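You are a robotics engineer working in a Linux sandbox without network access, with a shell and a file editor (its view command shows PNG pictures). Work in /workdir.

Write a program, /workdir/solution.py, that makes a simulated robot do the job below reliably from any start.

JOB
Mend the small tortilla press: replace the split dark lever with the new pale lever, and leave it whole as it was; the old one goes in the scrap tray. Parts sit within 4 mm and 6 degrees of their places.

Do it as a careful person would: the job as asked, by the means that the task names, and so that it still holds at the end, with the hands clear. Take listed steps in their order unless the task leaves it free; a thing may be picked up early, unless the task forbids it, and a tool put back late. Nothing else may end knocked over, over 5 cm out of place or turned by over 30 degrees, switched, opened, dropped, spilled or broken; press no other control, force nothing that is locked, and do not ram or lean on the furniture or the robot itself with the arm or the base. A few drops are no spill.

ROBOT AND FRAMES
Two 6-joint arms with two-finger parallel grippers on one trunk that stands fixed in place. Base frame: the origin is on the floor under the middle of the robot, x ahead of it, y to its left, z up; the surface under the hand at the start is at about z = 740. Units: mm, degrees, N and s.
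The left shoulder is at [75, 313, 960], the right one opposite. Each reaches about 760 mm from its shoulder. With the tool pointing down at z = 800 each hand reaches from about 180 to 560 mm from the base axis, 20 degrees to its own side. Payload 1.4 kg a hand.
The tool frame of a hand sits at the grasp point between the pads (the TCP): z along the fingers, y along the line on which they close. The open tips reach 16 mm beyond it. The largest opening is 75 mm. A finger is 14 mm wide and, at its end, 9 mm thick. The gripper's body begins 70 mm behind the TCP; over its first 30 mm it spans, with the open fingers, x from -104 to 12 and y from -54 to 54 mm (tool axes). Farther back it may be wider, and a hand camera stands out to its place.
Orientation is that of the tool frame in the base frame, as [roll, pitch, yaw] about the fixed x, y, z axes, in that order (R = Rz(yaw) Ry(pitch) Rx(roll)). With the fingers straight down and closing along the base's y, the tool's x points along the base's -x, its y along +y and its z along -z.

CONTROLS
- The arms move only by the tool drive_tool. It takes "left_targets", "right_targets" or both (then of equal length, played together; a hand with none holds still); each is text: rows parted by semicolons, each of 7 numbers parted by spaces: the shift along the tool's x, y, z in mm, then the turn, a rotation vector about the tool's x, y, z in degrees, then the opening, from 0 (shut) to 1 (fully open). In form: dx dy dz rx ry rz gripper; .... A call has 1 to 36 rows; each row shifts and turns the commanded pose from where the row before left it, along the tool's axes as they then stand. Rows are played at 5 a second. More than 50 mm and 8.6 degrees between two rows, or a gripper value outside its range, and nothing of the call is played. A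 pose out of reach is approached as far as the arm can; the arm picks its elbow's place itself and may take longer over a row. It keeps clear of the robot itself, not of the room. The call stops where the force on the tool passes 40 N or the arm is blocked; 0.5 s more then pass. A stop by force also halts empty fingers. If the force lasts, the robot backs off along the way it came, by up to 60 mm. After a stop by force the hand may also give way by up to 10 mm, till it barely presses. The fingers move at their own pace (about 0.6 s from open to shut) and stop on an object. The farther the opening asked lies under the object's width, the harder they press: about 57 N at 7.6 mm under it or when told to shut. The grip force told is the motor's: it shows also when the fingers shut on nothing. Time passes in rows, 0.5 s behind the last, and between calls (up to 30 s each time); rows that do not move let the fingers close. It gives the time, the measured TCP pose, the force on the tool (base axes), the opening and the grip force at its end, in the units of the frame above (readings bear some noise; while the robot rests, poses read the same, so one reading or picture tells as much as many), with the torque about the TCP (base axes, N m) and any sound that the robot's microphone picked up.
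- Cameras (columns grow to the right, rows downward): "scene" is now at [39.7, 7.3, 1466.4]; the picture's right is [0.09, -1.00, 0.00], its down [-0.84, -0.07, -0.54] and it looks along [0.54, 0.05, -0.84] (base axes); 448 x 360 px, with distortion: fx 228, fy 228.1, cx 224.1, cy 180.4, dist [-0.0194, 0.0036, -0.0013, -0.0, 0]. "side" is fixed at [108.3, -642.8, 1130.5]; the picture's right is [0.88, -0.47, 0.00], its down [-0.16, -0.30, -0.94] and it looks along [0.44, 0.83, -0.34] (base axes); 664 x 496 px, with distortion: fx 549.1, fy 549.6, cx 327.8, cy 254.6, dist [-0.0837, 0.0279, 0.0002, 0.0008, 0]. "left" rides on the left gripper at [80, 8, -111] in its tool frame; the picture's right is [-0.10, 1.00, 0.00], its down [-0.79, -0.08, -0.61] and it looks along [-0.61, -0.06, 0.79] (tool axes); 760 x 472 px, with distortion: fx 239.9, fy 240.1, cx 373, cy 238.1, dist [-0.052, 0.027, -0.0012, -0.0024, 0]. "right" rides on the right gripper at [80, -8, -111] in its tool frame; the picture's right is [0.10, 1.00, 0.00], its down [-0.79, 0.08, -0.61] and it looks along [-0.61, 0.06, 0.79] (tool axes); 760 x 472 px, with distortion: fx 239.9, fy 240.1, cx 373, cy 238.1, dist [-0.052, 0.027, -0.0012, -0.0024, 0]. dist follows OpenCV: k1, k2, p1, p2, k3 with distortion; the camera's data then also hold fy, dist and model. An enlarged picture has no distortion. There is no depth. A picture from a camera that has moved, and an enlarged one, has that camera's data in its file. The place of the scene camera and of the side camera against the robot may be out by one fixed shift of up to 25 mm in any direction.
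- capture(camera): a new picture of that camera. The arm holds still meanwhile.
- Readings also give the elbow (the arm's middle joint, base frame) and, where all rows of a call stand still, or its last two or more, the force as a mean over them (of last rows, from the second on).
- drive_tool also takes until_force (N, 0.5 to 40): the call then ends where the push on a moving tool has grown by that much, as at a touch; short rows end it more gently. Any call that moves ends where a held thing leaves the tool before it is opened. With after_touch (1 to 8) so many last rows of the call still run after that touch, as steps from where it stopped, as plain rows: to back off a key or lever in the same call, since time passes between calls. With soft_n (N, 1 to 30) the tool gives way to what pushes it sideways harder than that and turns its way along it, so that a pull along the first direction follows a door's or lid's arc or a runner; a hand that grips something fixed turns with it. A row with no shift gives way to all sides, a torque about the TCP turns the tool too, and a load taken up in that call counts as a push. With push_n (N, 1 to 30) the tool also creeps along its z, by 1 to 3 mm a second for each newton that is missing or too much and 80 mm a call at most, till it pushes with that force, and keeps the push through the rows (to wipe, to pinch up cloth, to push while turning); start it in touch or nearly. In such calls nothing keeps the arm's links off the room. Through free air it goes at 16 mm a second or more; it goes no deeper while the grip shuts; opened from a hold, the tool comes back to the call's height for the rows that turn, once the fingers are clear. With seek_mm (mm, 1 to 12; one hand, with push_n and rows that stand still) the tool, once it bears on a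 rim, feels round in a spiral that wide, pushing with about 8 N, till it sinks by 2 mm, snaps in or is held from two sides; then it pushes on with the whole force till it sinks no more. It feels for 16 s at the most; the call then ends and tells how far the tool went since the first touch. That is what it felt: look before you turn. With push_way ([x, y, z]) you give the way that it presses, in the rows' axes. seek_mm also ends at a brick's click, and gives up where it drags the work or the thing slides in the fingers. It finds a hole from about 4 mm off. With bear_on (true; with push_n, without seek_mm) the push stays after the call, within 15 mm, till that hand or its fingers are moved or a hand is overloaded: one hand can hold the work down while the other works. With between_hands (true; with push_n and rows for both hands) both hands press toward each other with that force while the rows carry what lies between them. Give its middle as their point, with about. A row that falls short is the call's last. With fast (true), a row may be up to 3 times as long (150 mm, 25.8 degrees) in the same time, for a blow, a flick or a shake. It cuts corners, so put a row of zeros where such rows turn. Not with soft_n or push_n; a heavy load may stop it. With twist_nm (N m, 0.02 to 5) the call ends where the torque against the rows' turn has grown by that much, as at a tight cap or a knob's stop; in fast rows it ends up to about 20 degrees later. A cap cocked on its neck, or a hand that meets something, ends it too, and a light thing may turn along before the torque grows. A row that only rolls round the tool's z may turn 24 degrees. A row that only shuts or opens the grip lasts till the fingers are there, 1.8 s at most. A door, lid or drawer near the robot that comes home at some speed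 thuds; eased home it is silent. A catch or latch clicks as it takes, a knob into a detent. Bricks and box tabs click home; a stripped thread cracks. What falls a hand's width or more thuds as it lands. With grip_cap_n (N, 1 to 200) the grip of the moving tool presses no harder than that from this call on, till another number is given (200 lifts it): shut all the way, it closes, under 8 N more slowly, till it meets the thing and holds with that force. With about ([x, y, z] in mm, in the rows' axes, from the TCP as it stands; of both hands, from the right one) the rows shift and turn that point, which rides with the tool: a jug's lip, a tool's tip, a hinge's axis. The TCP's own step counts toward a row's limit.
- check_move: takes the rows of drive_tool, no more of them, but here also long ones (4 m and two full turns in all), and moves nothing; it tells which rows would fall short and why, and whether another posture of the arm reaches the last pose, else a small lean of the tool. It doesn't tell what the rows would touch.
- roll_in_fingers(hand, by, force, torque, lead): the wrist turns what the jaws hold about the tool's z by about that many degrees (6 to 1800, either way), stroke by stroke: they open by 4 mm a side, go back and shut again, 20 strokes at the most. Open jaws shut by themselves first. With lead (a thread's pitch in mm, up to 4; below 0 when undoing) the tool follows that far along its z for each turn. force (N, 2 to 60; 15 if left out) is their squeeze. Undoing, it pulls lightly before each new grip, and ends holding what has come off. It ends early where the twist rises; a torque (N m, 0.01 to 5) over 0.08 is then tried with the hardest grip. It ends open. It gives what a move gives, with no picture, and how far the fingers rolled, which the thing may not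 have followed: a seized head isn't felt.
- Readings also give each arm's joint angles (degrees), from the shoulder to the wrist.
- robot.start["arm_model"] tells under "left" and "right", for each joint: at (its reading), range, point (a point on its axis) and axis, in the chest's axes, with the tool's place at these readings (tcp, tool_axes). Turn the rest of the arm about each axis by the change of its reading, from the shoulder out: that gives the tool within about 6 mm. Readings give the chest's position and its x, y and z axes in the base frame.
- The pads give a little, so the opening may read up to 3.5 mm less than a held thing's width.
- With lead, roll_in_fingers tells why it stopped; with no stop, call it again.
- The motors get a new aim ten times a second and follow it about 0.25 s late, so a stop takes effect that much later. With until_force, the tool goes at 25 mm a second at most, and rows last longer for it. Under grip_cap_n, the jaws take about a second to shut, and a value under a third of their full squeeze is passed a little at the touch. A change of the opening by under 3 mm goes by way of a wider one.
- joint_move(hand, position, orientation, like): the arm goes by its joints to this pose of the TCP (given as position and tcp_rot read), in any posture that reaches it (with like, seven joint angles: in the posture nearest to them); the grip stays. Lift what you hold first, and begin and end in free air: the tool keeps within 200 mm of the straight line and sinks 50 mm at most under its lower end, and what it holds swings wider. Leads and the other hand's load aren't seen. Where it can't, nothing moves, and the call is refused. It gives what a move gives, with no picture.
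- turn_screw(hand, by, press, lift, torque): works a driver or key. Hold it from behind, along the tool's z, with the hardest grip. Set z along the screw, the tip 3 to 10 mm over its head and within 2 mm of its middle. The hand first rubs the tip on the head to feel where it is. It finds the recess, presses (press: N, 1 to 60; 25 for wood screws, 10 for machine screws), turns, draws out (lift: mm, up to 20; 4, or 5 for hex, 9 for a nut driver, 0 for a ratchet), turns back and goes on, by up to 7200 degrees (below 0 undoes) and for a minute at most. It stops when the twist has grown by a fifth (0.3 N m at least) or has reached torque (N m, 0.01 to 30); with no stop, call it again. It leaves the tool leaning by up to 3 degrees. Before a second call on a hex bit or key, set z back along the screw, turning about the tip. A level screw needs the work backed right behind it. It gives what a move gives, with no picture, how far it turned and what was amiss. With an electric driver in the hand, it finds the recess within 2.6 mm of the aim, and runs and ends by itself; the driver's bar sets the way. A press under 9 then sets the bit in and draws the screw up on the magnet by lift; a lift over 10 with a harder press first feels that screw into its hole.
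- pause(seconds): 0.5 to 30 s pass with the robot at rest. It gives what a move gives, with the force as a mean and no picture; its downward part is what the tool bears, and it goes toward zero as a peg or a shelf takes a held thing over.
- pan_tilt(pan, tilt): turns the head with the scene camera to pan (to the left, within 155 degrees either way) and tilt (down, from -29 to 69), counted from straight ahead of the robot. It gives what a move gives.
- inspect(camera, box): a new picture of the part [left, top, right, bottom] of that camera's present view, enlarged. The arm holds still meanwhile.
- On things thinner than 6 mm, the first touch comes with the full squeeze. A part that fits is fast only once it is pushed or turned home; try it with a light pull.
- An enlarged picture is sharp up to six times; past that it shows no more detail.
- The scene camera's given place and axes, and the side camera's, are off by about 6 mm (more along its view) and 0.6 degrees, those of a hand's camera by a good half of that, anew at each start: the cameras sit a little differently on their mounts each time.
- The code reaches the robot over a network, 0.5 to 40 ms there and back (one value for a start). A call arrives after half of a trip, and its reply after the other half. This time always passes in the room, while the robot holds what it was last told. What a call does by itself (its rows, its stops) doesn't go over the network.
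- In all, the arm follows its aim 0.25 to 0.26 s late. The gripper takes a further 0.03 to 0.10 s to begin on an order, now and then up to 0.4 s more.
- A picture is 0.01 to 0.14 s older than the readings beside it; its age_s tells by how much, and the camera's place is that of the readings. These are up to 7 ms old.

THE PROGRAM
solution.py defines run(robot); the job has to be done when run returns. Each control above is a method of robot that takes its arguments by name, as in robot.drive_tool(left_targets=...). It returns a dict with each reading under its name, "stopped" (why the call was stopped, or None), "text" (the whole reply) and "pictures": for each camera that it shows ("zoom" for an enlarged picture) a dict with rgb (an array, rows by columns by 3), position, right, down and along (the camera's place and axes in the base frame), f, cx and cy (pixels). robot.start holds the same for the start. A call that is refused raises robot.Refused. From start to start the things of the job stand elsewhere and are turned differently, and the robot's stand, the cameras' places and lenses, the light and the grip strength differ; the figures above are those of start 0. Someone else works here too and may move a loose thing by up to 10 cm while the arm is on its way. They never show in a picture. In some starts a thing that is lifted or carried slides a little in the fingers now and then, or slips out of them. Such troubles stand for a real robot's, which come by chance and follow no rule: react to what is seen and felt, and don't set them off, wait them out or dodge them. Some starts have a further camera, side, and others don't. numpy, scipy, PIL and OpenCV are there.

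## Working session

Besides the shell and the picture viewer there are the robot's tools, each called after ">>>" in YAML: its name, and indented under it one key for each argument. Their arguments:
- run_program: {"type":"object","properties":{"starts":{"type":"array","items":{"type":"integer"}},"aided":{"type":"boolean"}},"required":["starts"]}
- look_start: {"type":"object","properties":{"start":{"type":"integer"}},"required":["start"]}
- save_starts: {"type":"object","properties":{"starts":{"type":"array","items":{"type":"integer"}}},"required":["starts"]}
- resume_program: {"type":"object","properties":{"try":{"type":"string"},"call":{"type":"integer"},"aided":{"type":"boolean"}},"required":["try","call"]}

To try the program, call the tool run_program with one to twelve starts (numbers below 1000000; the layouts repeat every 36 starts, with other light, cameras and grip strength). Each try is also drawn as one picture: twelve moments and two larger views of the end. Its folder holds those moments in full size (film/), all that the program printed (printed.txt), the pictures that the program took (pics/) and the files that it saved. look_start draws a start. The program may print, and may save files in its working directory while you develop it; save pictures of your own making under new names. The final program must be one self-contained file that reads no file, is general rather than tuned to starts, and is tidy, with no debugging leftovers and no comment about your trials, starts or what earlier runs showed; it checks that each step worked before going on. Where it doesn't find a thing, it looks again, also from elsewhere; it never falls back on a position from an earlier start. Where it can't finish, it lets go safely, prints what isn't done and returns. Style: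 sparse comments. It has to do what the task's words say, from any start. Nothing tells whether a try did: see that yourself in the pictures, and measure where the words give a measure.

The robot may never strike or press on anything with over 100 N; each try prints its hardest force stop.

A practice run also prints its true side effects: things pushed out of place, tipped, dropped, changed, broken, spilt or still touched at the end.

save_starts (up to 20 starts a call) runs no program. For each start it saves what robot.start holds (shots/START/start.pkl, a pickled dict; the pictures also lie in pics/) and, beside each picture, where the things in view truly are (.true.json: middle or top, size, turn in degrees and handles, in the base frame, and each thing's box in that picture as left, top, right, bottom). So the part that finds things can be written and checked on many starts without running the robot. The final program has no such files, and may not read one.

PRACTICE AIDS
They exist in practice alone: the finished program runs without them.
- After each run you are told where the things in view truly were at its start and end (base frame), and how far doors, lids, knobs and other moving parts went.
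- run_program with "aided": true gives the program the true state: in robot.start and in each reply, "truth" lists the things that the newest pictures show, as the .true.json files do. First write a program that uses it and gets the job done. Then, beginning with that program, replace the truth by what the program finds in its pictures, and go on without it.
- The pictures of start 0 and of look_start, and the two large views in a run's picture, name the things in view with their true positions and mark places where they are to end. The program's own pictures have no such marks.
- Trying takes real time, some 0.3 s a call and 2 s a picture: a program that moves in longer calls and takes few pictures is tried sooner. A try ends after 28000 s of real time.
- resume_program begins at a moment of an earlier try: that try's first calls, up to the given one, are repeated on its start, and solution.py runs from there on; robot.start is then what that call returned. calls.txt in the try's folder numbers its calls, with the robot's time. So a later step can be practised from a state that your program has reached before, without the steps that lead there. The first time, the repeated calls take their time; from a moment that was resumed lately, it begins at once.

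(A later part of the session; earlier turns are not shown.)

View /tmp/a.png

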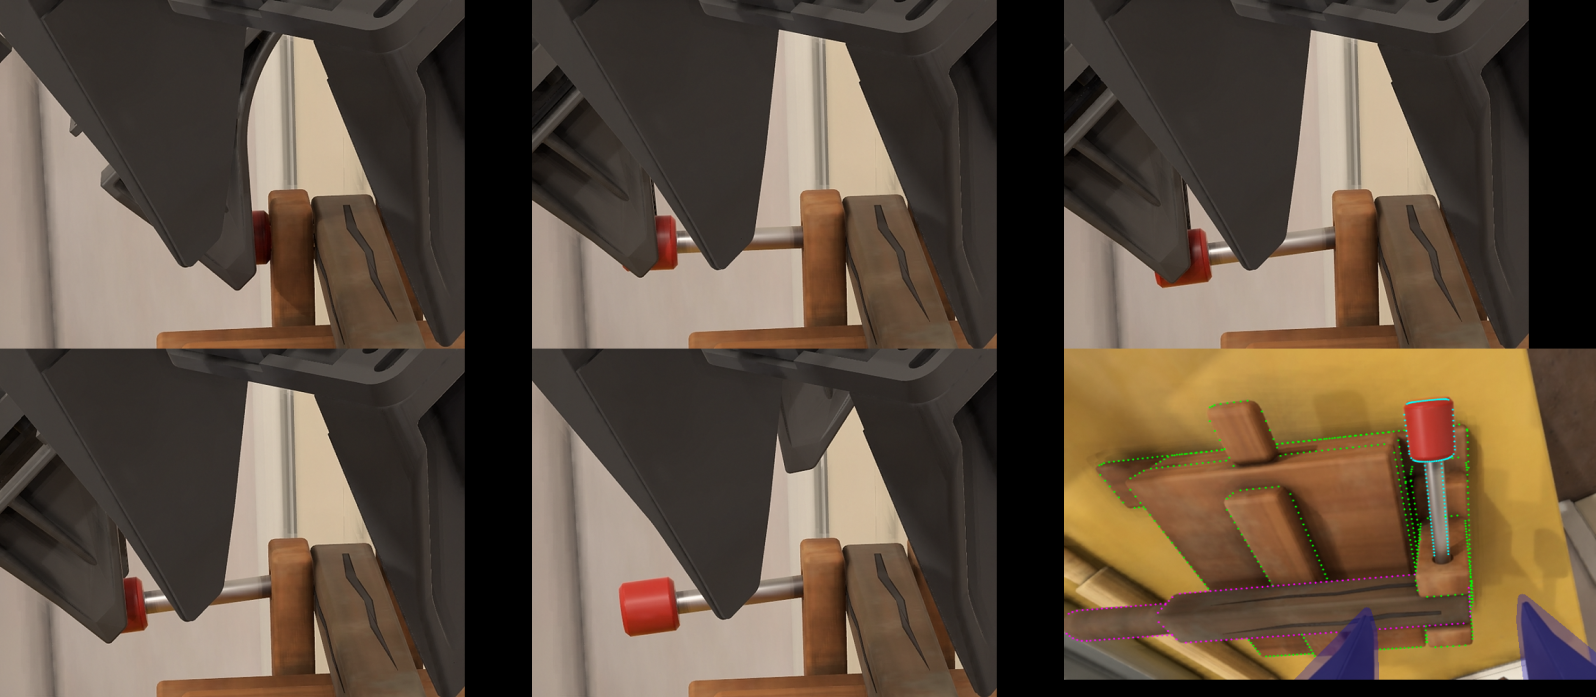

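```bash
cd /workdir/dev; ls -la; cat geo.py kin.py shapes.py
```

```text
total 120
drwxr-xr-x 2 agent agent 4096 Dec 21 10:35 .
drwxr-xr-x 7 agent agent 4096 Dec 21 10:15 ..
-rw-r--r-- 1 agent agent 6519 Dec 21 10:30 arm.py
-rw-r--r-- 1 agent agent 1524 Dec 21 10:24 arm0.py
-rw-r--r-- 1 agent agent 1700 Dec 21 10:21 ba.py
-rw-r--r-- 1 agent agent  313 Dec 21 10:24 build.py
-rw-r--r-- 1 agent agent  967 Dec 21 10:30 dbg.py
-rw-r--r-- 1 agent agent 1364 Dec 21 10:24 e1.py
-rw-r--r-- 1 agent agent 2189 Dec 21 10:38 e2.py
-rw-r--r-- 1 agent agent 2034 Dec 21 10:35 e3.py
-rw-r--r-- 1 agent agent 1494 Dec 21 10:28 fing.py
-rw-r--r-- 1 agent agent 1732 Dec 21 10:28 fing2.py
-rw-r--r-- 1 agent agent 1000 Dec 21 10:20 geo.py
-rw-r--r-- 1 agent agent 2208 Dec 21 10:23 kin.py
-rw-r--r-- 1 agent agent 1184 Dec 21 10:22 kin0.py
-rw-r--r-- 1 agent agent 3146 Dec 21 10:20 model0.py
-rw-r--r-- 1 agent agent  586 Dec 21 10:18 mont.py
-rw-r--r-- 1 agent agent 4469 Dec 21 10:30 shapes.py
-rw-r--r-- 1 agent agent  130 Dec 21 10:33 sides.py
-rw-r--r-- 1 agent agent 1403 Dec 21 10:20 t1.py
-rw-r--r-- 1 agent agent 1440 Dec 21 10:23 t2.py
-rw-r--r-- 1 agent agent  690 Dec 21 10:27 t3.py
-rw-r--r-- 1 agent agent  281 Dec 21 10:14 truth.py
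-rw-r--r-- 1 agent agent 4498 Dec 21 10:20 vis0.py
-rw-r--r-- 1 agent agent 8637 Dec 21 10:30 vision.py
import cv2
import numpy as np
from scipy.spatial.transform import Rotation

X, Y, Z = np.eye(3)


# ---------------------------------------------------------------- frames

def frame(p=(0, 0, 0), R=None):
    T = np.eye(4)
    T[:3, 3] = p
    if R is not None:
        T[:3, :3] = R
    return T


def turn(vector):
    return Rotation.from_rotvec(np.asarray(vector, float), degrees=True).as_matrix()


def turn_of(R):
    return Rotation.from_matrix(R[:3, :3]).as_rotvec(degrees=True)


def flat(x, y, z, yaw):
    return frame((x, y, z), turn(Z * yaw))


def inv(T):
    return frame(-T[:3, :3].T @ T[:3, 3], T[:3, :3].T)


def apply(T, points):
    return np.asarray(points, float) @ T[:3, :3].T + T[:3, 3]


def unit(v):
    return v / (np.linalg.norm(v, axis=-1, keepdims=True) + 1e-12)


def norm(v):
    return float(np.linalg.norm(v))


def heading(v):
    return float(np.degrees(np.arctan2(v[1], v[0])))


def wrap(angle, period=360):
    return (angle + period / 2) % period - period / 2
from geo import *


# ---------------------------------------------------------------- arm geometry

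BASE = {"left": np.array([60.0, 300.0, 960.0]), "right": np.array([60.0, -300.0, 960.0])}
WRIST = np.array([-44.0, 0.0, -166.3])
UPPER, FORE, FORE_BEND, LINK5, SHOULDER_OUT = 264.0, 252.24, 13.76, 74.0, 20.0
LOW = np.array([-145.0, -88.0, 24.0, -88.0, -88.0, -118.0])
HIGH = np.array([145.0, 118.0, 175.0, 88.0, 88.0, 118.0])


def joints(hand, T):
    """Swing, shoulder, elbow, wrist pitch, wrist yaw and roll for a tool pose; None out of reach."""
    w = apply(T, WRIST) - BASE[hand]
    swing = heading(w)
    R = turn(-Z * swing) @ T[:3, :3]
    yaw = np.degrees(np.arcsin(np.clip(R[1, 2], -1, 1)))
    dip = np.arctan2(-R[2, 2], R[0, 2])
    out, up = np.hypot(w[0], w[1]) - SHOULDER_OUT - LINK5 * np.cos(dip), w[2] + LINK5 * np.sin(dip)
    cos_bend = (out * out + up * up - UPPER ** 2 - FORE ** 2) / (2 * UPPER * FORE)
    if abs(cos_bend) > 1:
        return None
    bend = np.arccos(cos_bend)
    shoulder = np.degrees(np.arctan2(out, up) - np.arctan2(FORE * np.sin(bend), UPPER + FORE * cos_bend))
    elbow, dip = np.degrees(bend) + FORE_BEND, np.degrees(dip)
    rest = (turn(Y * dip) @ turn(Z * yaw) @ turn(Y * 90)).T @ R
    return np.array([swing, shoulder, elbow, wrap(dip + 90 - shoulder - elbow), yaw, heading(rest[:, 0])])


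def chain(hand, q):
    """Frames of the elbow, the wrist's pitch joint and the tool."""
    T = frame(BASE[hand], turn(Z * q[0])) @ frame(X * SHOULDER_OUT, turn(Y * q[1]))
    elbow = T @ frame(Z * UPPER, turn(Y * (q[2] - 90 - FORE_BEND)))
    wrist = elbow @ frame(X * FORE, turn(Y * (q[3] + FORE_BEND)))
    return elbow, wrist, wrist @ frame(X * LINK5, turn(Z * q[4]) @ turn(Y * 90) @ turn(Z * q[5])) @ frame(-WRIST)


def leeway(hand, T):
    """Degrees left to the nearest joint limit; negative out of reach."""
    q = joints(hand, T)
    return -99.0 if q is None else float(min((q - LOW).min(), (HIGH - q).min()))


def grip(at, toward, pitch=0.0, roll=0.0):
    """Tool pose with the fingers down and their webs toward a heading, then leaned."""
    return frame(at, turn(Z * toward) @ turn(X * roll) @ turn(-Y * pitch) @ np.diag([-1.0, 1.0, -1.0]))
from geo import *


# ---------------------------------------------------------------- shapes
# An edge sample is a row: point, tangent, the normals of its two faces, rounding radius.

def spaced(a, b, step):
    n = max(3, int((b - a) / step))
    return a + (b - a) * (np.arange(n) + 0.5) / n


class Box:
    def __init__(self, x, y, z, rounding=3.4):
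        self.lo, self.hi = np.array([x, y, z], float).T
        self.rounding = rounding

    def edges(self, step):
        lo, hi, axes, rows = self.lo + self.rounding, self.hi - self.rounding, np.eye(3), []
        for a, b, c in ((0, 1, 2), (1, 2, 0), (2, 0, 1)):
            for sb, at_b in ((-1, lo[b]), (1, hi[b])):
                for sc, at_c in ((-1, lo[c]), (1, hi[c])):
                    rows += [[*(s * axes[a] + at_b * axes[b] + at_c * axes[c]), *axes[a], *sb * axes[b],
                              *sc * axes[c], self.rounding] for s in spaced(lo[a], hi[a], step)]
        return rows

    def hides(self, eye, points):
        d, inset = points - eye + 1e-7, 0.3 * self.rounding
        t0, t1 = (self.lo + inset - eye) / d, (self.hi - inset - eye) / d
        near, far = np.minimum(t0, t1).max(1), np.maximum(t0, t1).min(1)
        return (near < far) & (near < 1) & (far > 0)


class Rod:
    def __init__(self, axis, span, radius, rounding):
        self.axis, self.span, self.radius, self.rounding = axis, span, radius, rounding

    def edges(self, step):
        t, u, w = np.roll(np.eye(3), -self.axis, axis=0)
        a, b = self.span[0] + self.rounding, self.span[1] - self.rounding
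        rows = [[*s * t, *t, *n1, *n2, self.radius]
                for s in spaced(a, b, step) for n1, n2 in ((u, w), (w, -u), (-u, -w), (-w, u))]
        for angle in spaced(0, 2 * np.pi, 0.6 * step / self.radius):
            radial = np.cos(angle) * u + np.sin(angle) * w
            rows += [[*(s * t + radial * (self.radius - self.rounding)), *np.cross(t, radial), *radial, *side * t,
                      self.rounding] for s, side in ((a, -1), (b, 1))]
        return rows

    def hides(self, eye, points):
        d, across = points - eye + 1e-7, [i for i in range(3) if i != self.axis]
        a, b = (d[:, across] ** 2).sum(1), d[:, across] @ eye[across]
        root = np.sqrt(np.maximum(b * b - a * (eye[across] @ eye[across] - (self.radius - 0.3) ** 2), 0))
        t0, t1 = ((s - eye[self.axis]) / d[:, self.axis] for s in (self.span[0] + 0.5, self.span[1] - 0.5))
        near, far = np.maximum((-b - root) / a, np.minimum(t0, t1)), np.minimum((root - b) / a, np.maximum(t0, t1))
        return (near < far) & (near < 1) & (far > 0)


class Body:
    def __init__(self, shapes, step):
        self.shapes = shapes
        parts = [np.array(s.edges(step)) for s in shapes]
        self.edges = np.vstack(parts)
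        self.owner = np.concatenate([np.full(len(p), i) for i, p in enumerate(parts)])
        self.middle = (self.edges[:, :3].min(0) + self.edges[:, :3].max(0)) / 2

    def hides(self, eye, points):
        return np.any([s.hides(eye, points) for s in self.shapes], axis=0)

    def outline(self, eye):
        """Points, tangents and outward normals of the contours seen from eye."""
        p, t, n1, n2, r = np.split(self.edges, [3, 6, 9, 12], axis=1)
        keep = ((p - eye) * n1).sum(1) * ((p - eye) * n2).sum(1) < 0
        p, t, out, r, owner = p[keep], t[keep], (n1 + n2)[keep], r[keep], self.owner[keep]
        n = unit(np.cross(t, p - eye))
        n *= np.sign((n * out).sum(1, keepdims=True))
        p = p + r * n
        seen = ~np.any([s.hides(eye, p + 0.5 * n) & (owner != i) for i, s in enumerate(self.shapes)], axis=0)
        return p[seen], t[seen], n[seen]


# Press, lever and pin share one frame when assembled: the origin is the pivot,
# x runs to the lever's handle, y is the way the pin goes in, z is up.
PIVOT_HEIGHT = 98.0
PRESS = Body([Box((-22, 262), (-82, -50), (-98, -84)), Box((-22, 262), (50, 82), (-98, -84)),
              Box((27, 197), (-85, 85), (-84, -58.5)), Box((27, 197), (-85, 85), (-56.5, -32)),
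              Box((94, 130), (-74, 74), (-33, -14)), Box((98.5, 125.5), (-114.5, -80), (-50.6, -35.8)),
              Box((-20, 20), (-65, 65), (-84, -58)),
              Box((-17, 17), (-33, -15), (-60, 17.7)), Box((-17, 17), (15, 33), (-60, 17.7))], 4)
LEVER = Body([Box((-16, 205), (-14, 14), (-14, 14), 3.1), Rod(0, (196, 287), 11.8, 5.5)], 4)
PIN = Body([Rod(1, (-57.5, -33.5), 12, 3.2), Rod(1, (-36, 40), 4.5, 2.5)], 2)
```

```bash
cd /workdir/dev; cat vision.py arm.py
```

```text
from shapes import *


# ---------------------------------------------------------------- pictures

FINGER_OUTLINE = np.array([[-29.7, 0, -18], [-18.5, 0, 0], [-10.3, 0, 10], [-4.4, 0, 16], [8.2, 0, 16],
                           [5, 3.8, 15], [6, 4.9, 4], [7, 6, -8], [7, 10.3, -20], [7, 14.8, -30]])
FINGER_HULL = np.vstack([FINGER_OUTLINE, [[-60, 0, -50], [8, 22, -45], [8, 23, -68], [8, 0, -68]]])
PALM_HULL = np.array([[x, y, z] for x, z in ((-30, -50), (8, -70), (5, -110), (-15, -170)) for y in (-50, 50)])


def camera_pose(picture):
    u, _, v = np.linalg.svd(np.column_stack([picture["right"], picture["down"], picture["along"]]))
    return frame(picture["position"], u @ v)


class View:
    def __init__(self, picture, pose):
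        self.rgb, self.pose, self.dist = picture["rgb"], pose, picture.get("dist")
        self.focus = np.array([picture["f"], picture.get("fy", picture["f"])])
        self.centre = np.array([picture["cx"], picture["cy"]])
        self.size = np.array(self.rgb.shape[1::-1])
        log = np.log(cv2.GaussianBlur(self.rgb.astype(np.float32), (0, 0), 0.8) + 12)
        self.tones = np.dstack([log[..., 0] - log[..., 1], 0.7 * (log[..., 1] - log[..., 2]), 0.35 * log.mean(2)])
        self.hidden = np.zeros(self.rgb.shape[:2], np.uint8)

    def project(self, points):
        local = apply(inv(self.pose), points)
        q = local[..., :2] / np.maximum(local[..., 2:], 1)
        if self.dist is not None:
            k1, k2, p1, p2, _ = self.dist
            x, y = q[..., 0], q[..., 1]
            r2 = x * x + y * y
            k = 1 + k1 * r2 + k2 * r2 * r2
            q = np.stack([x * k + 2 * p1 * x * y + p2 * (r2 + 2 * x * x),
                          y * k + 2 * p2 * x * y + p1 * (r2 + 2 * y * y)], -1)
        return q * self.focus + self.centre

    def scale(self, point):
        return self.focus[0] / max(apply(inv(self.pose), point)[2], 30)

    def sample(self, image, pixels):
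        at = pixels.reshape(len(pixels), -1, 2).astype(np.float32)
        got = cv2.remap(image, at, None, cv2.INTER_LINEAR, borderMode=cv2.BORDER_REPLICATE)
        return got.reshape(pixels.shape[:-1] + image.shape[2:])

    def shows(self, pixels):
        return ((pixels > 3) & (pixels < self.size - 4)).all(-1) & (self.sample(self.hidden, pixels) == 0)

    def hide_gripper(self, tool, width):
        margin = int(self.focus[0] * 0.025) + 1
        for hull in [(FINGER_HULL + Y * width / 2) * [1, side, 1] for side in (-1, 1)] + [PALM_HULL]:
            corners = cv2.convexHull(self.project(apply(tool, hull)).astype(np.int32))
            cv2.fillConvexPoly(self.hidden, corners, 255)
            cv2.polylines(self.hidden, [corners], True, 255, margin)

    def across(self, points, tangents):
        pixels = self.project(points)
        return pixels, unit(self.project(points + 0.3 * tangents) - pixels)[:, ::-1] * [1, -1]

    def edge_near(self, pixels, normals, reach):
        """Offset along each normal to the clearest edge close by, and that edge's contrast."""
        k = np.arange(-reach - 1, reach + 2)
        line = pixels[:, None] + k[None, :, None] * normals[:, None]
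        side = (normals[:, ::-1] * [1, -1])[:, None]
        profile = sum(self.sample(self.tones, line + s * side) for s in (-1.5, 0, 1.5)) / 3
        slope, k = np.linalg.norm(profile[:, 2:] - profile[:, :-2], axis=2), k[1:-1]
        peak = (slope[:, 1:-1] >= slope[:, 2:]) & (slope[:, 1:-1] >= slope[:, :-2])
        merit = slope[:, 1:-1] * peak * np.exp(-0.8 * (k[1:-1] / reach) ** 2)
        rows, best = np.arange(len(pixels)), merit.argmax(1) + 1
        before, top, after = (slope[rows, best + i] for i in (-1, 0, 1))
        fine = np.clip(0.5 * (before - after) / (before - 2 * top + after - 1e-9), -1, 1)
        return k[best] + fine, top * (merit.max(1) > 0)

    def contour(self, body, T, others=()):
        eye = self.pose[:3, 3]
        p, t, n = body.outline(apply(inv(T), eye))
        p, t, n = apply(T, p), t @ T[:3, :3].T, n @ T[:3, :3].T
        keep = self.shows(self.project(p)) if len(p) else np.zeros(0, bool)
        for other, at in others:
            keep &= ~other.hides(apply(inv(at), eye), apply(inv(at), p + 0.5 * n))
        return p[keep], t[keep], n[keep]


def nudge(T, centre, x):
    return T @ frame(centre + x[:3], turn(x[3:])) @ frame(-centre)


def solve_step(J, offsets, contrast, reach, prior, so_far):
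    step = np.zeros(J.shape[1])
    for _ in range(5):
        weight = np.clip(contrast / 0.08, 0, 1) / (1 + ((offsets - J @ step) / (0.3 * reach)) ** 2) ** 2
        step = np.linalg.solve(J.T @ (J * weight[:, None]) + np.diag(prior + 0.02 * reach),
                               J.T @ (weight * offsets) - prior * so_far)
    return step


def refine(view, body, T, doubt, others=(), reaches=(6, 4, 2.5, 1.5, 1, 1), centre=None):
    """Fits a body's contours to the picture's edges. doubt: mm and degrees along the body's axes.

    Gives the pose and the share of its contour that lies on edges."""
    centre = body.middle if centre is None else np.asarray(centre, float)
    prior, x, share = 12 / np.maximum(doubt, 1e-3) ** 2, np.zeros(6), 0.0
    scale = view.scale(apply(T, centre))
    for reach in reaches:
        now, reach = nudge(T, centre, x), int(np.clip(round(reach * scale), 3, 40))
        p, t, _ = view.contour(body, now, others)
        if len(p) < 12:
            return T, 0.0
        pixels, normals = view.across(p, t)
        offsets, contrast = view.edge_near(pixels, normals, reach)
        local = apply(inv(now), p)
        J = np.column_stack([((view.project(apply(nudge(T, centre, x + d), local)) - pixels) * normals).sum(1) / 0.01
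                             for d in np.eye(6) * 0.01])
        step = solve_step(J, offsets, contrast, reach, prior, x)
        x += step
        share = np.mean(np.clip(contrast / 0.05, 0, 1) * np.exp(-((offsets - J @ step) / (1 + 0.3 * scale)) ** 2))
    return nudge(T, centre, x), float(share)


def sweep(view, body, T, offsets, others=(), count=4):
    """The few poses among T moved by offsets whose contours cross the most edges."""
    p, t, _ = view.contour(body, T, others)
    if len(p) < 12:
        return [T]
    skip = 1 + len(p) // 200
    p, t = p[::skip], t[::skip]
    _, normals = view.across(p, t)
    blur = max(1.0, 1.2 * view.scale(apply(T, body.middle)))
    soft = cv2.GaussianBlur(view.tones, (0, 0), blur)
    R = Rotation.from_rotvec(offsets[:, 3:], degrees=True).as_matrix()
    moved = (apply(inv(T), p) - body.middle) @ R.transpose(0, 2, 1) + body.middle + offsets[:, None, :3]
    pixels = view.project(apply(T, moved))
    step = view.sample(soft, pixels + blur * normals) - view.sample(soft, pixels - blur * normals)
    score = np.minimum(np.linalg.norm(step, axis=2), 0.12).mean(1)
    found = []
    for _ in range(count):
        best = score.argmax()
        found.append(nudge(T, body.middle, offsets[best]))
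        score[np.linalg.norm(moved - moved[best], axis=2).mean(1) < 6] = -1
    return found


def grid(*spans):
    """All offsets with x, y, z, roll, pitch, yaw each within (limit, step), or 0."""
    axes = [np.arange(-(s[0] // s[1]), s[0] // s[1] + 1) * s[1] if s else [0.0] for s in spans]
    return np.stack(np.meshgrid(*axes), -1).reshape(-1, 6).astype(float)


def locate(view, body, T, offsets, doubt, others=(), count=4):
    return max((refine(view, body, start, doubt, others) for start in sweep(view, body, T, offsets, others, count)),
               key=lambda fit: fit[1])


def mount_error(picture, mount, width):
    """How far a hand camera sits from its nominal mount, from the outline of the fingers it sees."""
    view = View(picture, mount)
    corners = [(FINGER_OUTLINE + Y * width / 2) * [1, side, 1] for side in (-1, 1)]
    p = np.vstack([c[:-1] + u * np.diff(c, axis=0) for c in corners for u in (0.15, 0.4, 0.6, 0.85)])
    t = np.vstack([unit(np.diff(c, axis=0)) for c in corners for _ in range(4)])
    scale, fits = view.scale(np.zeros(3)), []
    for x in grid((4, 4), (3, 3), (5, 5), 0, 0, 0)[:, :3]:
        for reach in (4, 3, 2, 1.2, 0.8, 0.8):
            reach = max(3, round(reach * scale))
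            pixels, normals = view.across(p - x, t)
            offsets, contrast = view.edge_near(pixels, normals, reach)
            J = np.column_stack([((view.project(p - x - d) - pixels) * normals).sum(1) / 0.01 for d in np.eye(3) * 0.01])
            x = x + solve_step(J, offsets, contrast, reach, np.full(3, 0.02), x)
        fits.append((x, np.mean(np.clip(contrast / 0.05, 0, 1) * np.exp(-(offsets / (0.6 + 0.2 * scale)) ** 2))))
    return max(fits, key=lambda fit: fit[1])
from kin import *
from vision import *


# ---------------------------------------------------------------- arms

OPEN = 75.0
JOINT_LEVER = np.array([7.0, 7.5, 5.0, 4.2, 3.0, 1.2])  # mm at the fingers for one degree


class Trouble(Exception):
    pass


class Arm:
    """Poses are true ones, in the room. twist and shift carry the readings over to them."""

    def __init__(self, robot, hand):
        self.robot, self.hand = robot, hand
        self.note(robot.start)
        self.aim, self.opening = self.read.copy(), OPEN
        self.twist, self.shift = np.zeros(3), np.zeros(3)
        self.lens = robot.start["pictures"][hand]
        self.mount = inv(self.read) @ camera_pose(self.lens)
        self.drag = np.ones((2, 6))
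        self.last_way = np.zeros(6)

    def note(self, reply):
        self.read = frame(reply[self.hand + "_position"],
                          Rotation.from_euler("xyz", reply[self.hand + "_tcp_rot"], degrees=True).as_matrix())
        self.width = reply[self.hand + "_gripper_width"]

    def wrist_error(self):
        return frame(WRIST, turn(self.twist)) @ frame(-WRIST)

    @property
    def pose(self):
        return frame(self.shift) @ self.read @ self.wrist_error()

    def reading_for(self, T):
        return frame(-self.shift) @ T @ inv(self.wrist_error())

    def learn_pose(self, T):
        self.twist = turn_of(self.read[:3, :3].T @ T[:3, :3])
        self.shift = self.shift + T[:3, 3] - self.pose[:3, 3]

    def joints_for(self, T):
        q = joints(self.hand, self.reading_for(T))
        if q is None:
            raise Trouble(f"the {self.hand} hand can't reach {np.round(T[:3, 3])}")
        return q

    def leeway(self, T):
        return leeway(self.hand, self.reading_for(T))

    def friction(self, q, way):
        """How far each joint's aim must lead for it to move that way."""
        reach = norm(apply(chain(self.hand, q)[2], WRIST)[:2] - BASE[self.hand][:2])
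        usual = np.array([0.42, max(0.5, 0.0036 * reach - 0.1), 1.08, 1.25, 1.0, 0.8])
        return way * usual * np.where(way > 0, self.drag[0], self.drag[1])

    def send(self, aims, hold=0, **options):
        rows = []
        for q in aims:
            T = chain(self.hand, np.clip(q, LOW - [0, 0, 8, 0, 0, 0] + 0.3, HIGH - 0.3))[2]
            whole = inv(self.aim) @ T
            parts = int(max(norm(whole[:3, 3]) / 45, norm(turn_of(whole)) / 8)) + 1
            for left in range(parts, 0, -1):
                step = inv(self.aim) @ T
                row = np.round(np.r_[step[:3, 3], turn_of(step)] / left, 3)
                rows.append(row)
                self.aim = self.aim @ frame(row[:3], turn(row[3:]))
        rows += [np.zeros(6)] * hold
        for i in range(0, len(rows), 36):
            text = ";".join(" ".join(f"{v:.3f}" for v in (*row, self.opening / OPEN)) for row in rows[i:i + 36])
            reply = self.robot.drive_tool(**{self.hand + "_targets": text}, **options)
            self.note(reply)
            self.reply = reply
            if reply["stopped"] or any("out of reach" in key for key in reply):
                self.aim = self.read.copy()
                return False
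        return True

    def follow(self, path, hold=1, **options):
        """Runs through joint positions with each aim leading by its joint's friction."""
        path = np.array(path)
        start = anchor = joints(self.hand, self.read)
        way, aims = np.zeros(6), []
        for i, q in enumerate(path):
            ahead = path[min(i + 2, len(path) - 1)] - anchor
            moving = np.abs(ahead) * JOINT_LEVER > 0.35
            way = np.where(moving, np.sign(ahead), way)
            anchor = np.where(moving, q, anchor)
            aims.append(q + self.friction(q, way))
        if not self.send(aims, hold, **options):
            return False
        got = joints(self.hand, self.read)
        lead = self.friction(path[-1], way)
        for j in np.flatnonzero(way):
            gain = (path[-1, j] - got[j]) / lead[j]
            if abs(got[j] - start[j]) < 0.06:
                gain = max(gain, 0.2)
            side = int(way[j] < 0)
            self.drag[side, j] = np.clip(self.drag[side, j] * (1 + 0.6 * np.clip(gain, -0.4, 0.4)), 0.3, 2.2)
        return True

    def line(self, T, step=12.0, start=None):
        start = self.pose if start is None else start
        shift, spin = T[:3, 3] - start[:3, 3], turn_of(inv(start) @ T)
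        n = int(max(norm(shift), 4 * norm(spin)) / step) + 1
        return [self.joints_for(frame(start[:3, 3] + shift * s, start[:3, :3] @ turn(spin * s)))
                for s in np.arange(1, n + 1) / n]

    def glide(self, T, step=12.0, **options):
        return self.follow(self.line(T, step), **options)

    def swing(self, T, step=4.0):
        start, end = joints(self.hand, self.read), self.joints_for(T)
        n = int(np.abs((end - start) * [1.3, 1.3, 1, 1, 1, 0.7]).max() / step) + 1
        return self.follow([start + (end - start) * s for s in np.arange(1, n + 1) / n], hold=2)

    def miss(self, T):
        D = inv(self.pose) @ T
        return max(norm(D[:3, 3]), 1.5 * norm(turn_of(D)))

    def settle(self, T, within=0.8, tries=6):
        for _ in range(tries):
            if self.miss(T) < within:
                break
            self.glide(T, 4.0)
        self.relax()
        return self.miss(T)

    def relax(self):
        self.send([joints(self.hand, self.read)])

    def fingers(self, opening, **options):
        self.opening = opening
        self.send([], hold=3, **options)

    def look(self, points=None, margin=12.0):
        """A picture from the hand, enlarged onto the given points."""
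        camera = self.pose @ self.mount
        if points is None:
            picture = self.robot.capture(camera=self.hand)["pictures"][self.hand]
        else:
            picture = enlarged(self.robot, self.hand, View(self.lens, camera), points, margin)
        view = View(picture, camera)
        view.hide_gripper(self.pose, self.width)
        return view


def enlarged(robot, camera, plain, points, margin):
    pixels = np.clip(plain.project(points), 0, plain.size)
    pad = margin * plain.scale(np.mean(points, 0))
    lo, hi = pixels.min(0) - pad, pixels.max(0) + pad
    half = plain.size / 2 * np.clip(((hi - lo) / plain.size).max(), 1 / 6, 0.95)
    middle = np.clip((lo + hi) / 2, half, plain.size - half)
    box = [int(round(v)) for v in (*(middle - half), *(middle + half))]
    return robot.inspect(camera=camera, box=box)["pictures"]["zoom"]
```

```bash
cd /workdir/dev; cat dbg.py e2.py build.py truth.py mont.py t2.py; ls ../runs ../shots | head -80; nproc; free -g
```

```text
from arm import *
import pickle
np.set_printoptions(precision=2, suppress=True, linewidth=200)
_N=[0]
def dump(view,name,*bodies):
    im=view.rgb[:,:,::-1].copy()
    im[view.hidden>0]=im[view.hidden>0]*0.7+np.array([60,0,0])
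    cols=[(0,255,0),(255,255,0),(255,0,255),(0,255,255)]
    for k,(b,T) in enumerate(bodies):
        p=view.contour(b,T,[o for j,o in enumerate(bodies) if j!=k])[0]
        for u in view.project(p): cv2.circle(im,tuple(np.round(u*8).astype(int)),6,cols[k%4],-1,cv2.LINE_AA,3)
    _N[0]+=1
    cv2.imwrite('d%02d_%s.png'%(_N[0],name),im)
    pickle.dump((dict(rgb=view.rgb,f=view.focus[0],fy=view.focus[1],cx=view.centre[0],cy=view.centre[1],dist=view.dist),view.pose,np.packbits(view.hidden>0),[T for b,T in bodies]),open('d%02d_%s.pkl'%(_N[0],name),'wb'))
def six(T): return np.r_[T[:3,3],turn_of(T)]
def true_pose(r,name,dx=-135.5):
    t=[t for t in r['truth'] if t['name']==name][0]
    return flat(*t['centre'],t['yaw'])@frame(X*dx)
def run(robot):
    L,R=Arm(robot,'left'),Arm(robot,'right')
    P=true_pose(robot.start,'split dark lever')
    R.swing(grip((300,-200,1000),20,30))
    L.swing(grip((300,330,950),0,30))
    def side():
        v=View(robot.start['pictures']['side'],camera_pose(robot.start['pictures']['side']))
        enlarged(robot,'side',v,apply(P,[[0,-125,0],[0,45,0],[0,0,40]]),10)
    pic=robot.inspect(camera='left',box=[260,160,490,302])['pictures']['zoom']
    x,q=mount_error(pic,L.mount,L.width);print('mount',x,q);L.mount=frame(x)@L.mount
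    st={'pin':np.eye(4)}
    def see(name,first=False):
        v=L.look(apply(P,[[-30,-115,-98],[210,-85,-98],[-30,40,20],[130,40,20],[0,-120,0]]),25 if first else 8)
        oth=[(LEVER,P),(PIN,P@st['pin'])]
        if first: T,q=locate(v,PRESS,P,grid((36,3),(36,3),0,0,0,(6,3)),[20,20,20,5,5,5],oth,6)
        else: T,q=locate(v,PRESS,P,grid((12,3),(12,3),0,0,0,(2,2)),[10,10,10,3,3,3],oth,3)
        T,q=refine(v,PRESS,T,[10,10,10,3,3,3],[(LEVER,T),(PIN,T@st['pin'])],(3,2,1.5,1,1))
        A,qa=locate(v,PIN,T@st['pin'],grid(0,(12,1.5),(3,1.5),0,0,0),[1,5,2,5,0,3],[(PRESS,T),(LEVER,T)],2)
        B,qb=refine(v,LEVER,T,[3,2,1,0,2,2],[(PRESS,T),(PIN,A)])
        dump(v,name,(PRESS,T),(PIN,A),(LEVER,B))
        st['pin']=inv(T)@A
        L.learn_pose(P@inv(T)@L.pose)
        print(name,'q %.2f %.2f %.2f'%(q,qa,qb),'sh',L.shift.round(1),'tcp',(inv(P)@L.pose)[:3,3],'w',L.width,'pin',six(st['pin'])[1:4].round(1),'lev',six(inv(T)@B)[[0,2,4]].round(1),'F',L.reply['left_ft_force'])
    G=lambda y,z=0:P@grip((0,y,z),90,45)
    L.swing(G(-70,70));see('a',True)
    L.glide(G(-60,40));print(L.miss(G(-60,40)),L.settle(G(-60,40)));see('b')
    L.glide(G(-57,5),6);print(L.miss(G(-57,5)),L.settle(G(-57,5)));see('c')
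    print(L.settle(G(-57,5)));side()
    L.fingers(0,grip_cap_n=25);see('d')
    T0=L.pose
    for d in (15,35,55):
        L.glide(frame(-P[:3,1]*d)@T0,2.5);st['pin']=frame(-Y*d);see('e%d'%d)
    side();L.relax()
    L.fingers(40);see('f');side()
    L.fingers(75);robot.pause(seconds=30);see('g');side()
    L.glide(G(-110,50),6);L.glide(P@grip((0,-40,80),90,10));see('h')
    robot.pause(seconds=30);robot.pause(seconds=30);side()
import sys,re
out=[]
mods=[m[:-3] for m in sys.argv[1:]]
for f in sys.argv[1:]:
    s=open('/workdir/dev/'+f).read()
    s=''.join(l for l in s.splitlines(True) if not re.match(r'from (%s) import \*'%'|'.join(mods),l))
    out.append(s.strip('\n'))
open('/workdir/solution.py','w').write('\n\n\n'.join(out)+'\n')
import pickle, json, glob
def truth(i):
    T={}
    for f in glob.glob(f'/workdir/shots/{i}/pics/*.true.json'):
        for t in json.load(open(f))['things']:
            T[t['name']]=t
    return T
def start(i):
    return pickle.load(open(f'/workdir/shots/{i}/start.pkl','rb'))
import sys, cv2, numpy as np
def mont(ims,cols,out,scale=1):
    h=max(i.shape[0] for i in ims);w=max(i.shape[1] for i in ims)
    ims=[cv2.copyMakeBorder(i,0,h-i.shape[0],0,w-i.shape[1],cv2.BORDER_CONSTANT) for i in ims]
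    while len(ims)%cols: ims.append(np.zeros_like(ims[0]))
    m=np.vstack([np.hstack(ims[i:i+cols]) for i in range(0,len(ims),cols)])
    if scale!=1: m=cv2.resize(m,None,fx=scale,fy=scale,interpolation=cv2.INTER_AREA)
    cv2.imwrite(out,m)
if __name__=='__main__':
    mont([cv2.imread(f) for f in sys.argv[4:]],int(sys.argv[2]),sys.argv[1],float(sys.argv[3]))
from kin import *
from truth import *
np.set_printoptions(precision=1,suppress=True)
for h in ('left','right'):
    s=start(3);T=frame(s[h+'_position'],Rotation.from_euler('xyz',s[h+'_tcp_rot'],degrees=True).as_matrix())
    q=joints(h,T);print(q,s[h+'_joint angles'],np.abs(chain(h,q)[2]-T).max())
def poses(i):
    T=truth(i);L=T['split dark lever'];n=T['new pale lever'];t=T['scrap tray']
    return flat(*L['centre'][:2],740,L['yaw'])@frame((-135.5,0,0)),flat(*n['centre'],n['yaw'])@frame((-135.5,0,0)),flat(*t['centre'][:2],744,t['yaw']+90)
def rng(v):
    return '%d..%d'%(min(v),max(v)) if len(v) else '-'
def ok(h,F,at,tw,pitch,roll=0,lift=(0,50)):
    return min(leeway(h,frame(Z*l)@F@grip(at,tw,pitch,roll)) for l in lift)>4
PS=range(-40,71,10)
if __name__=='__main__':
  for i in range(36):
    P,N,Tr=poses(i)
    pin=[p for p in PS if all(ok('left',P,(0,y,98),90,p,lift=(0,30)) for y in (-48,-105))]
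    o=f'{i:2d} yaw{heading(P[:,0]):5.0f} pin {rng(pin):8s}'
    for h in ('right','left'):
        for tw in (180,0):
            o+=f' {h[0]}P{tw} {rng([p for p in PS if ok(h,P,(140,0,102),tw,p)]):8s}'
    o+=f' | N{heading(N[:,0]):5.0f}'
    for h in ('right','left'):
        for tw in (180,0):
            o+=f' {h[0]}N{tw} {rng([p for p in PS if ok(h,N,(140,0,4),tw,p)]):8s}'
    o+=' Hroll '+rng([r for r in range(-90,91,10) if any(ok('right',P,(220,0,98),tw,p,r) for tw in (0,180) for p in (-20,0,20,40))])
    print(o)
../runs:
003_start0
004_start0
005_start0
005_start1
005_start2
005_start3
005_start4
005_start5
006_start0
007_start0
008_start0
009_start0

../shots:
0
1
10
11
12
13
14
15
16
17
18
19
2
20
21
22
23
24
25
26
27
28
29
3
30
31
32
33
34
35
4
5
6
7
8
9
2
               total        used        free      shared  buff/cache   available
Mem:               3           0           3           0           0           3
Swap:              0           0           0
```

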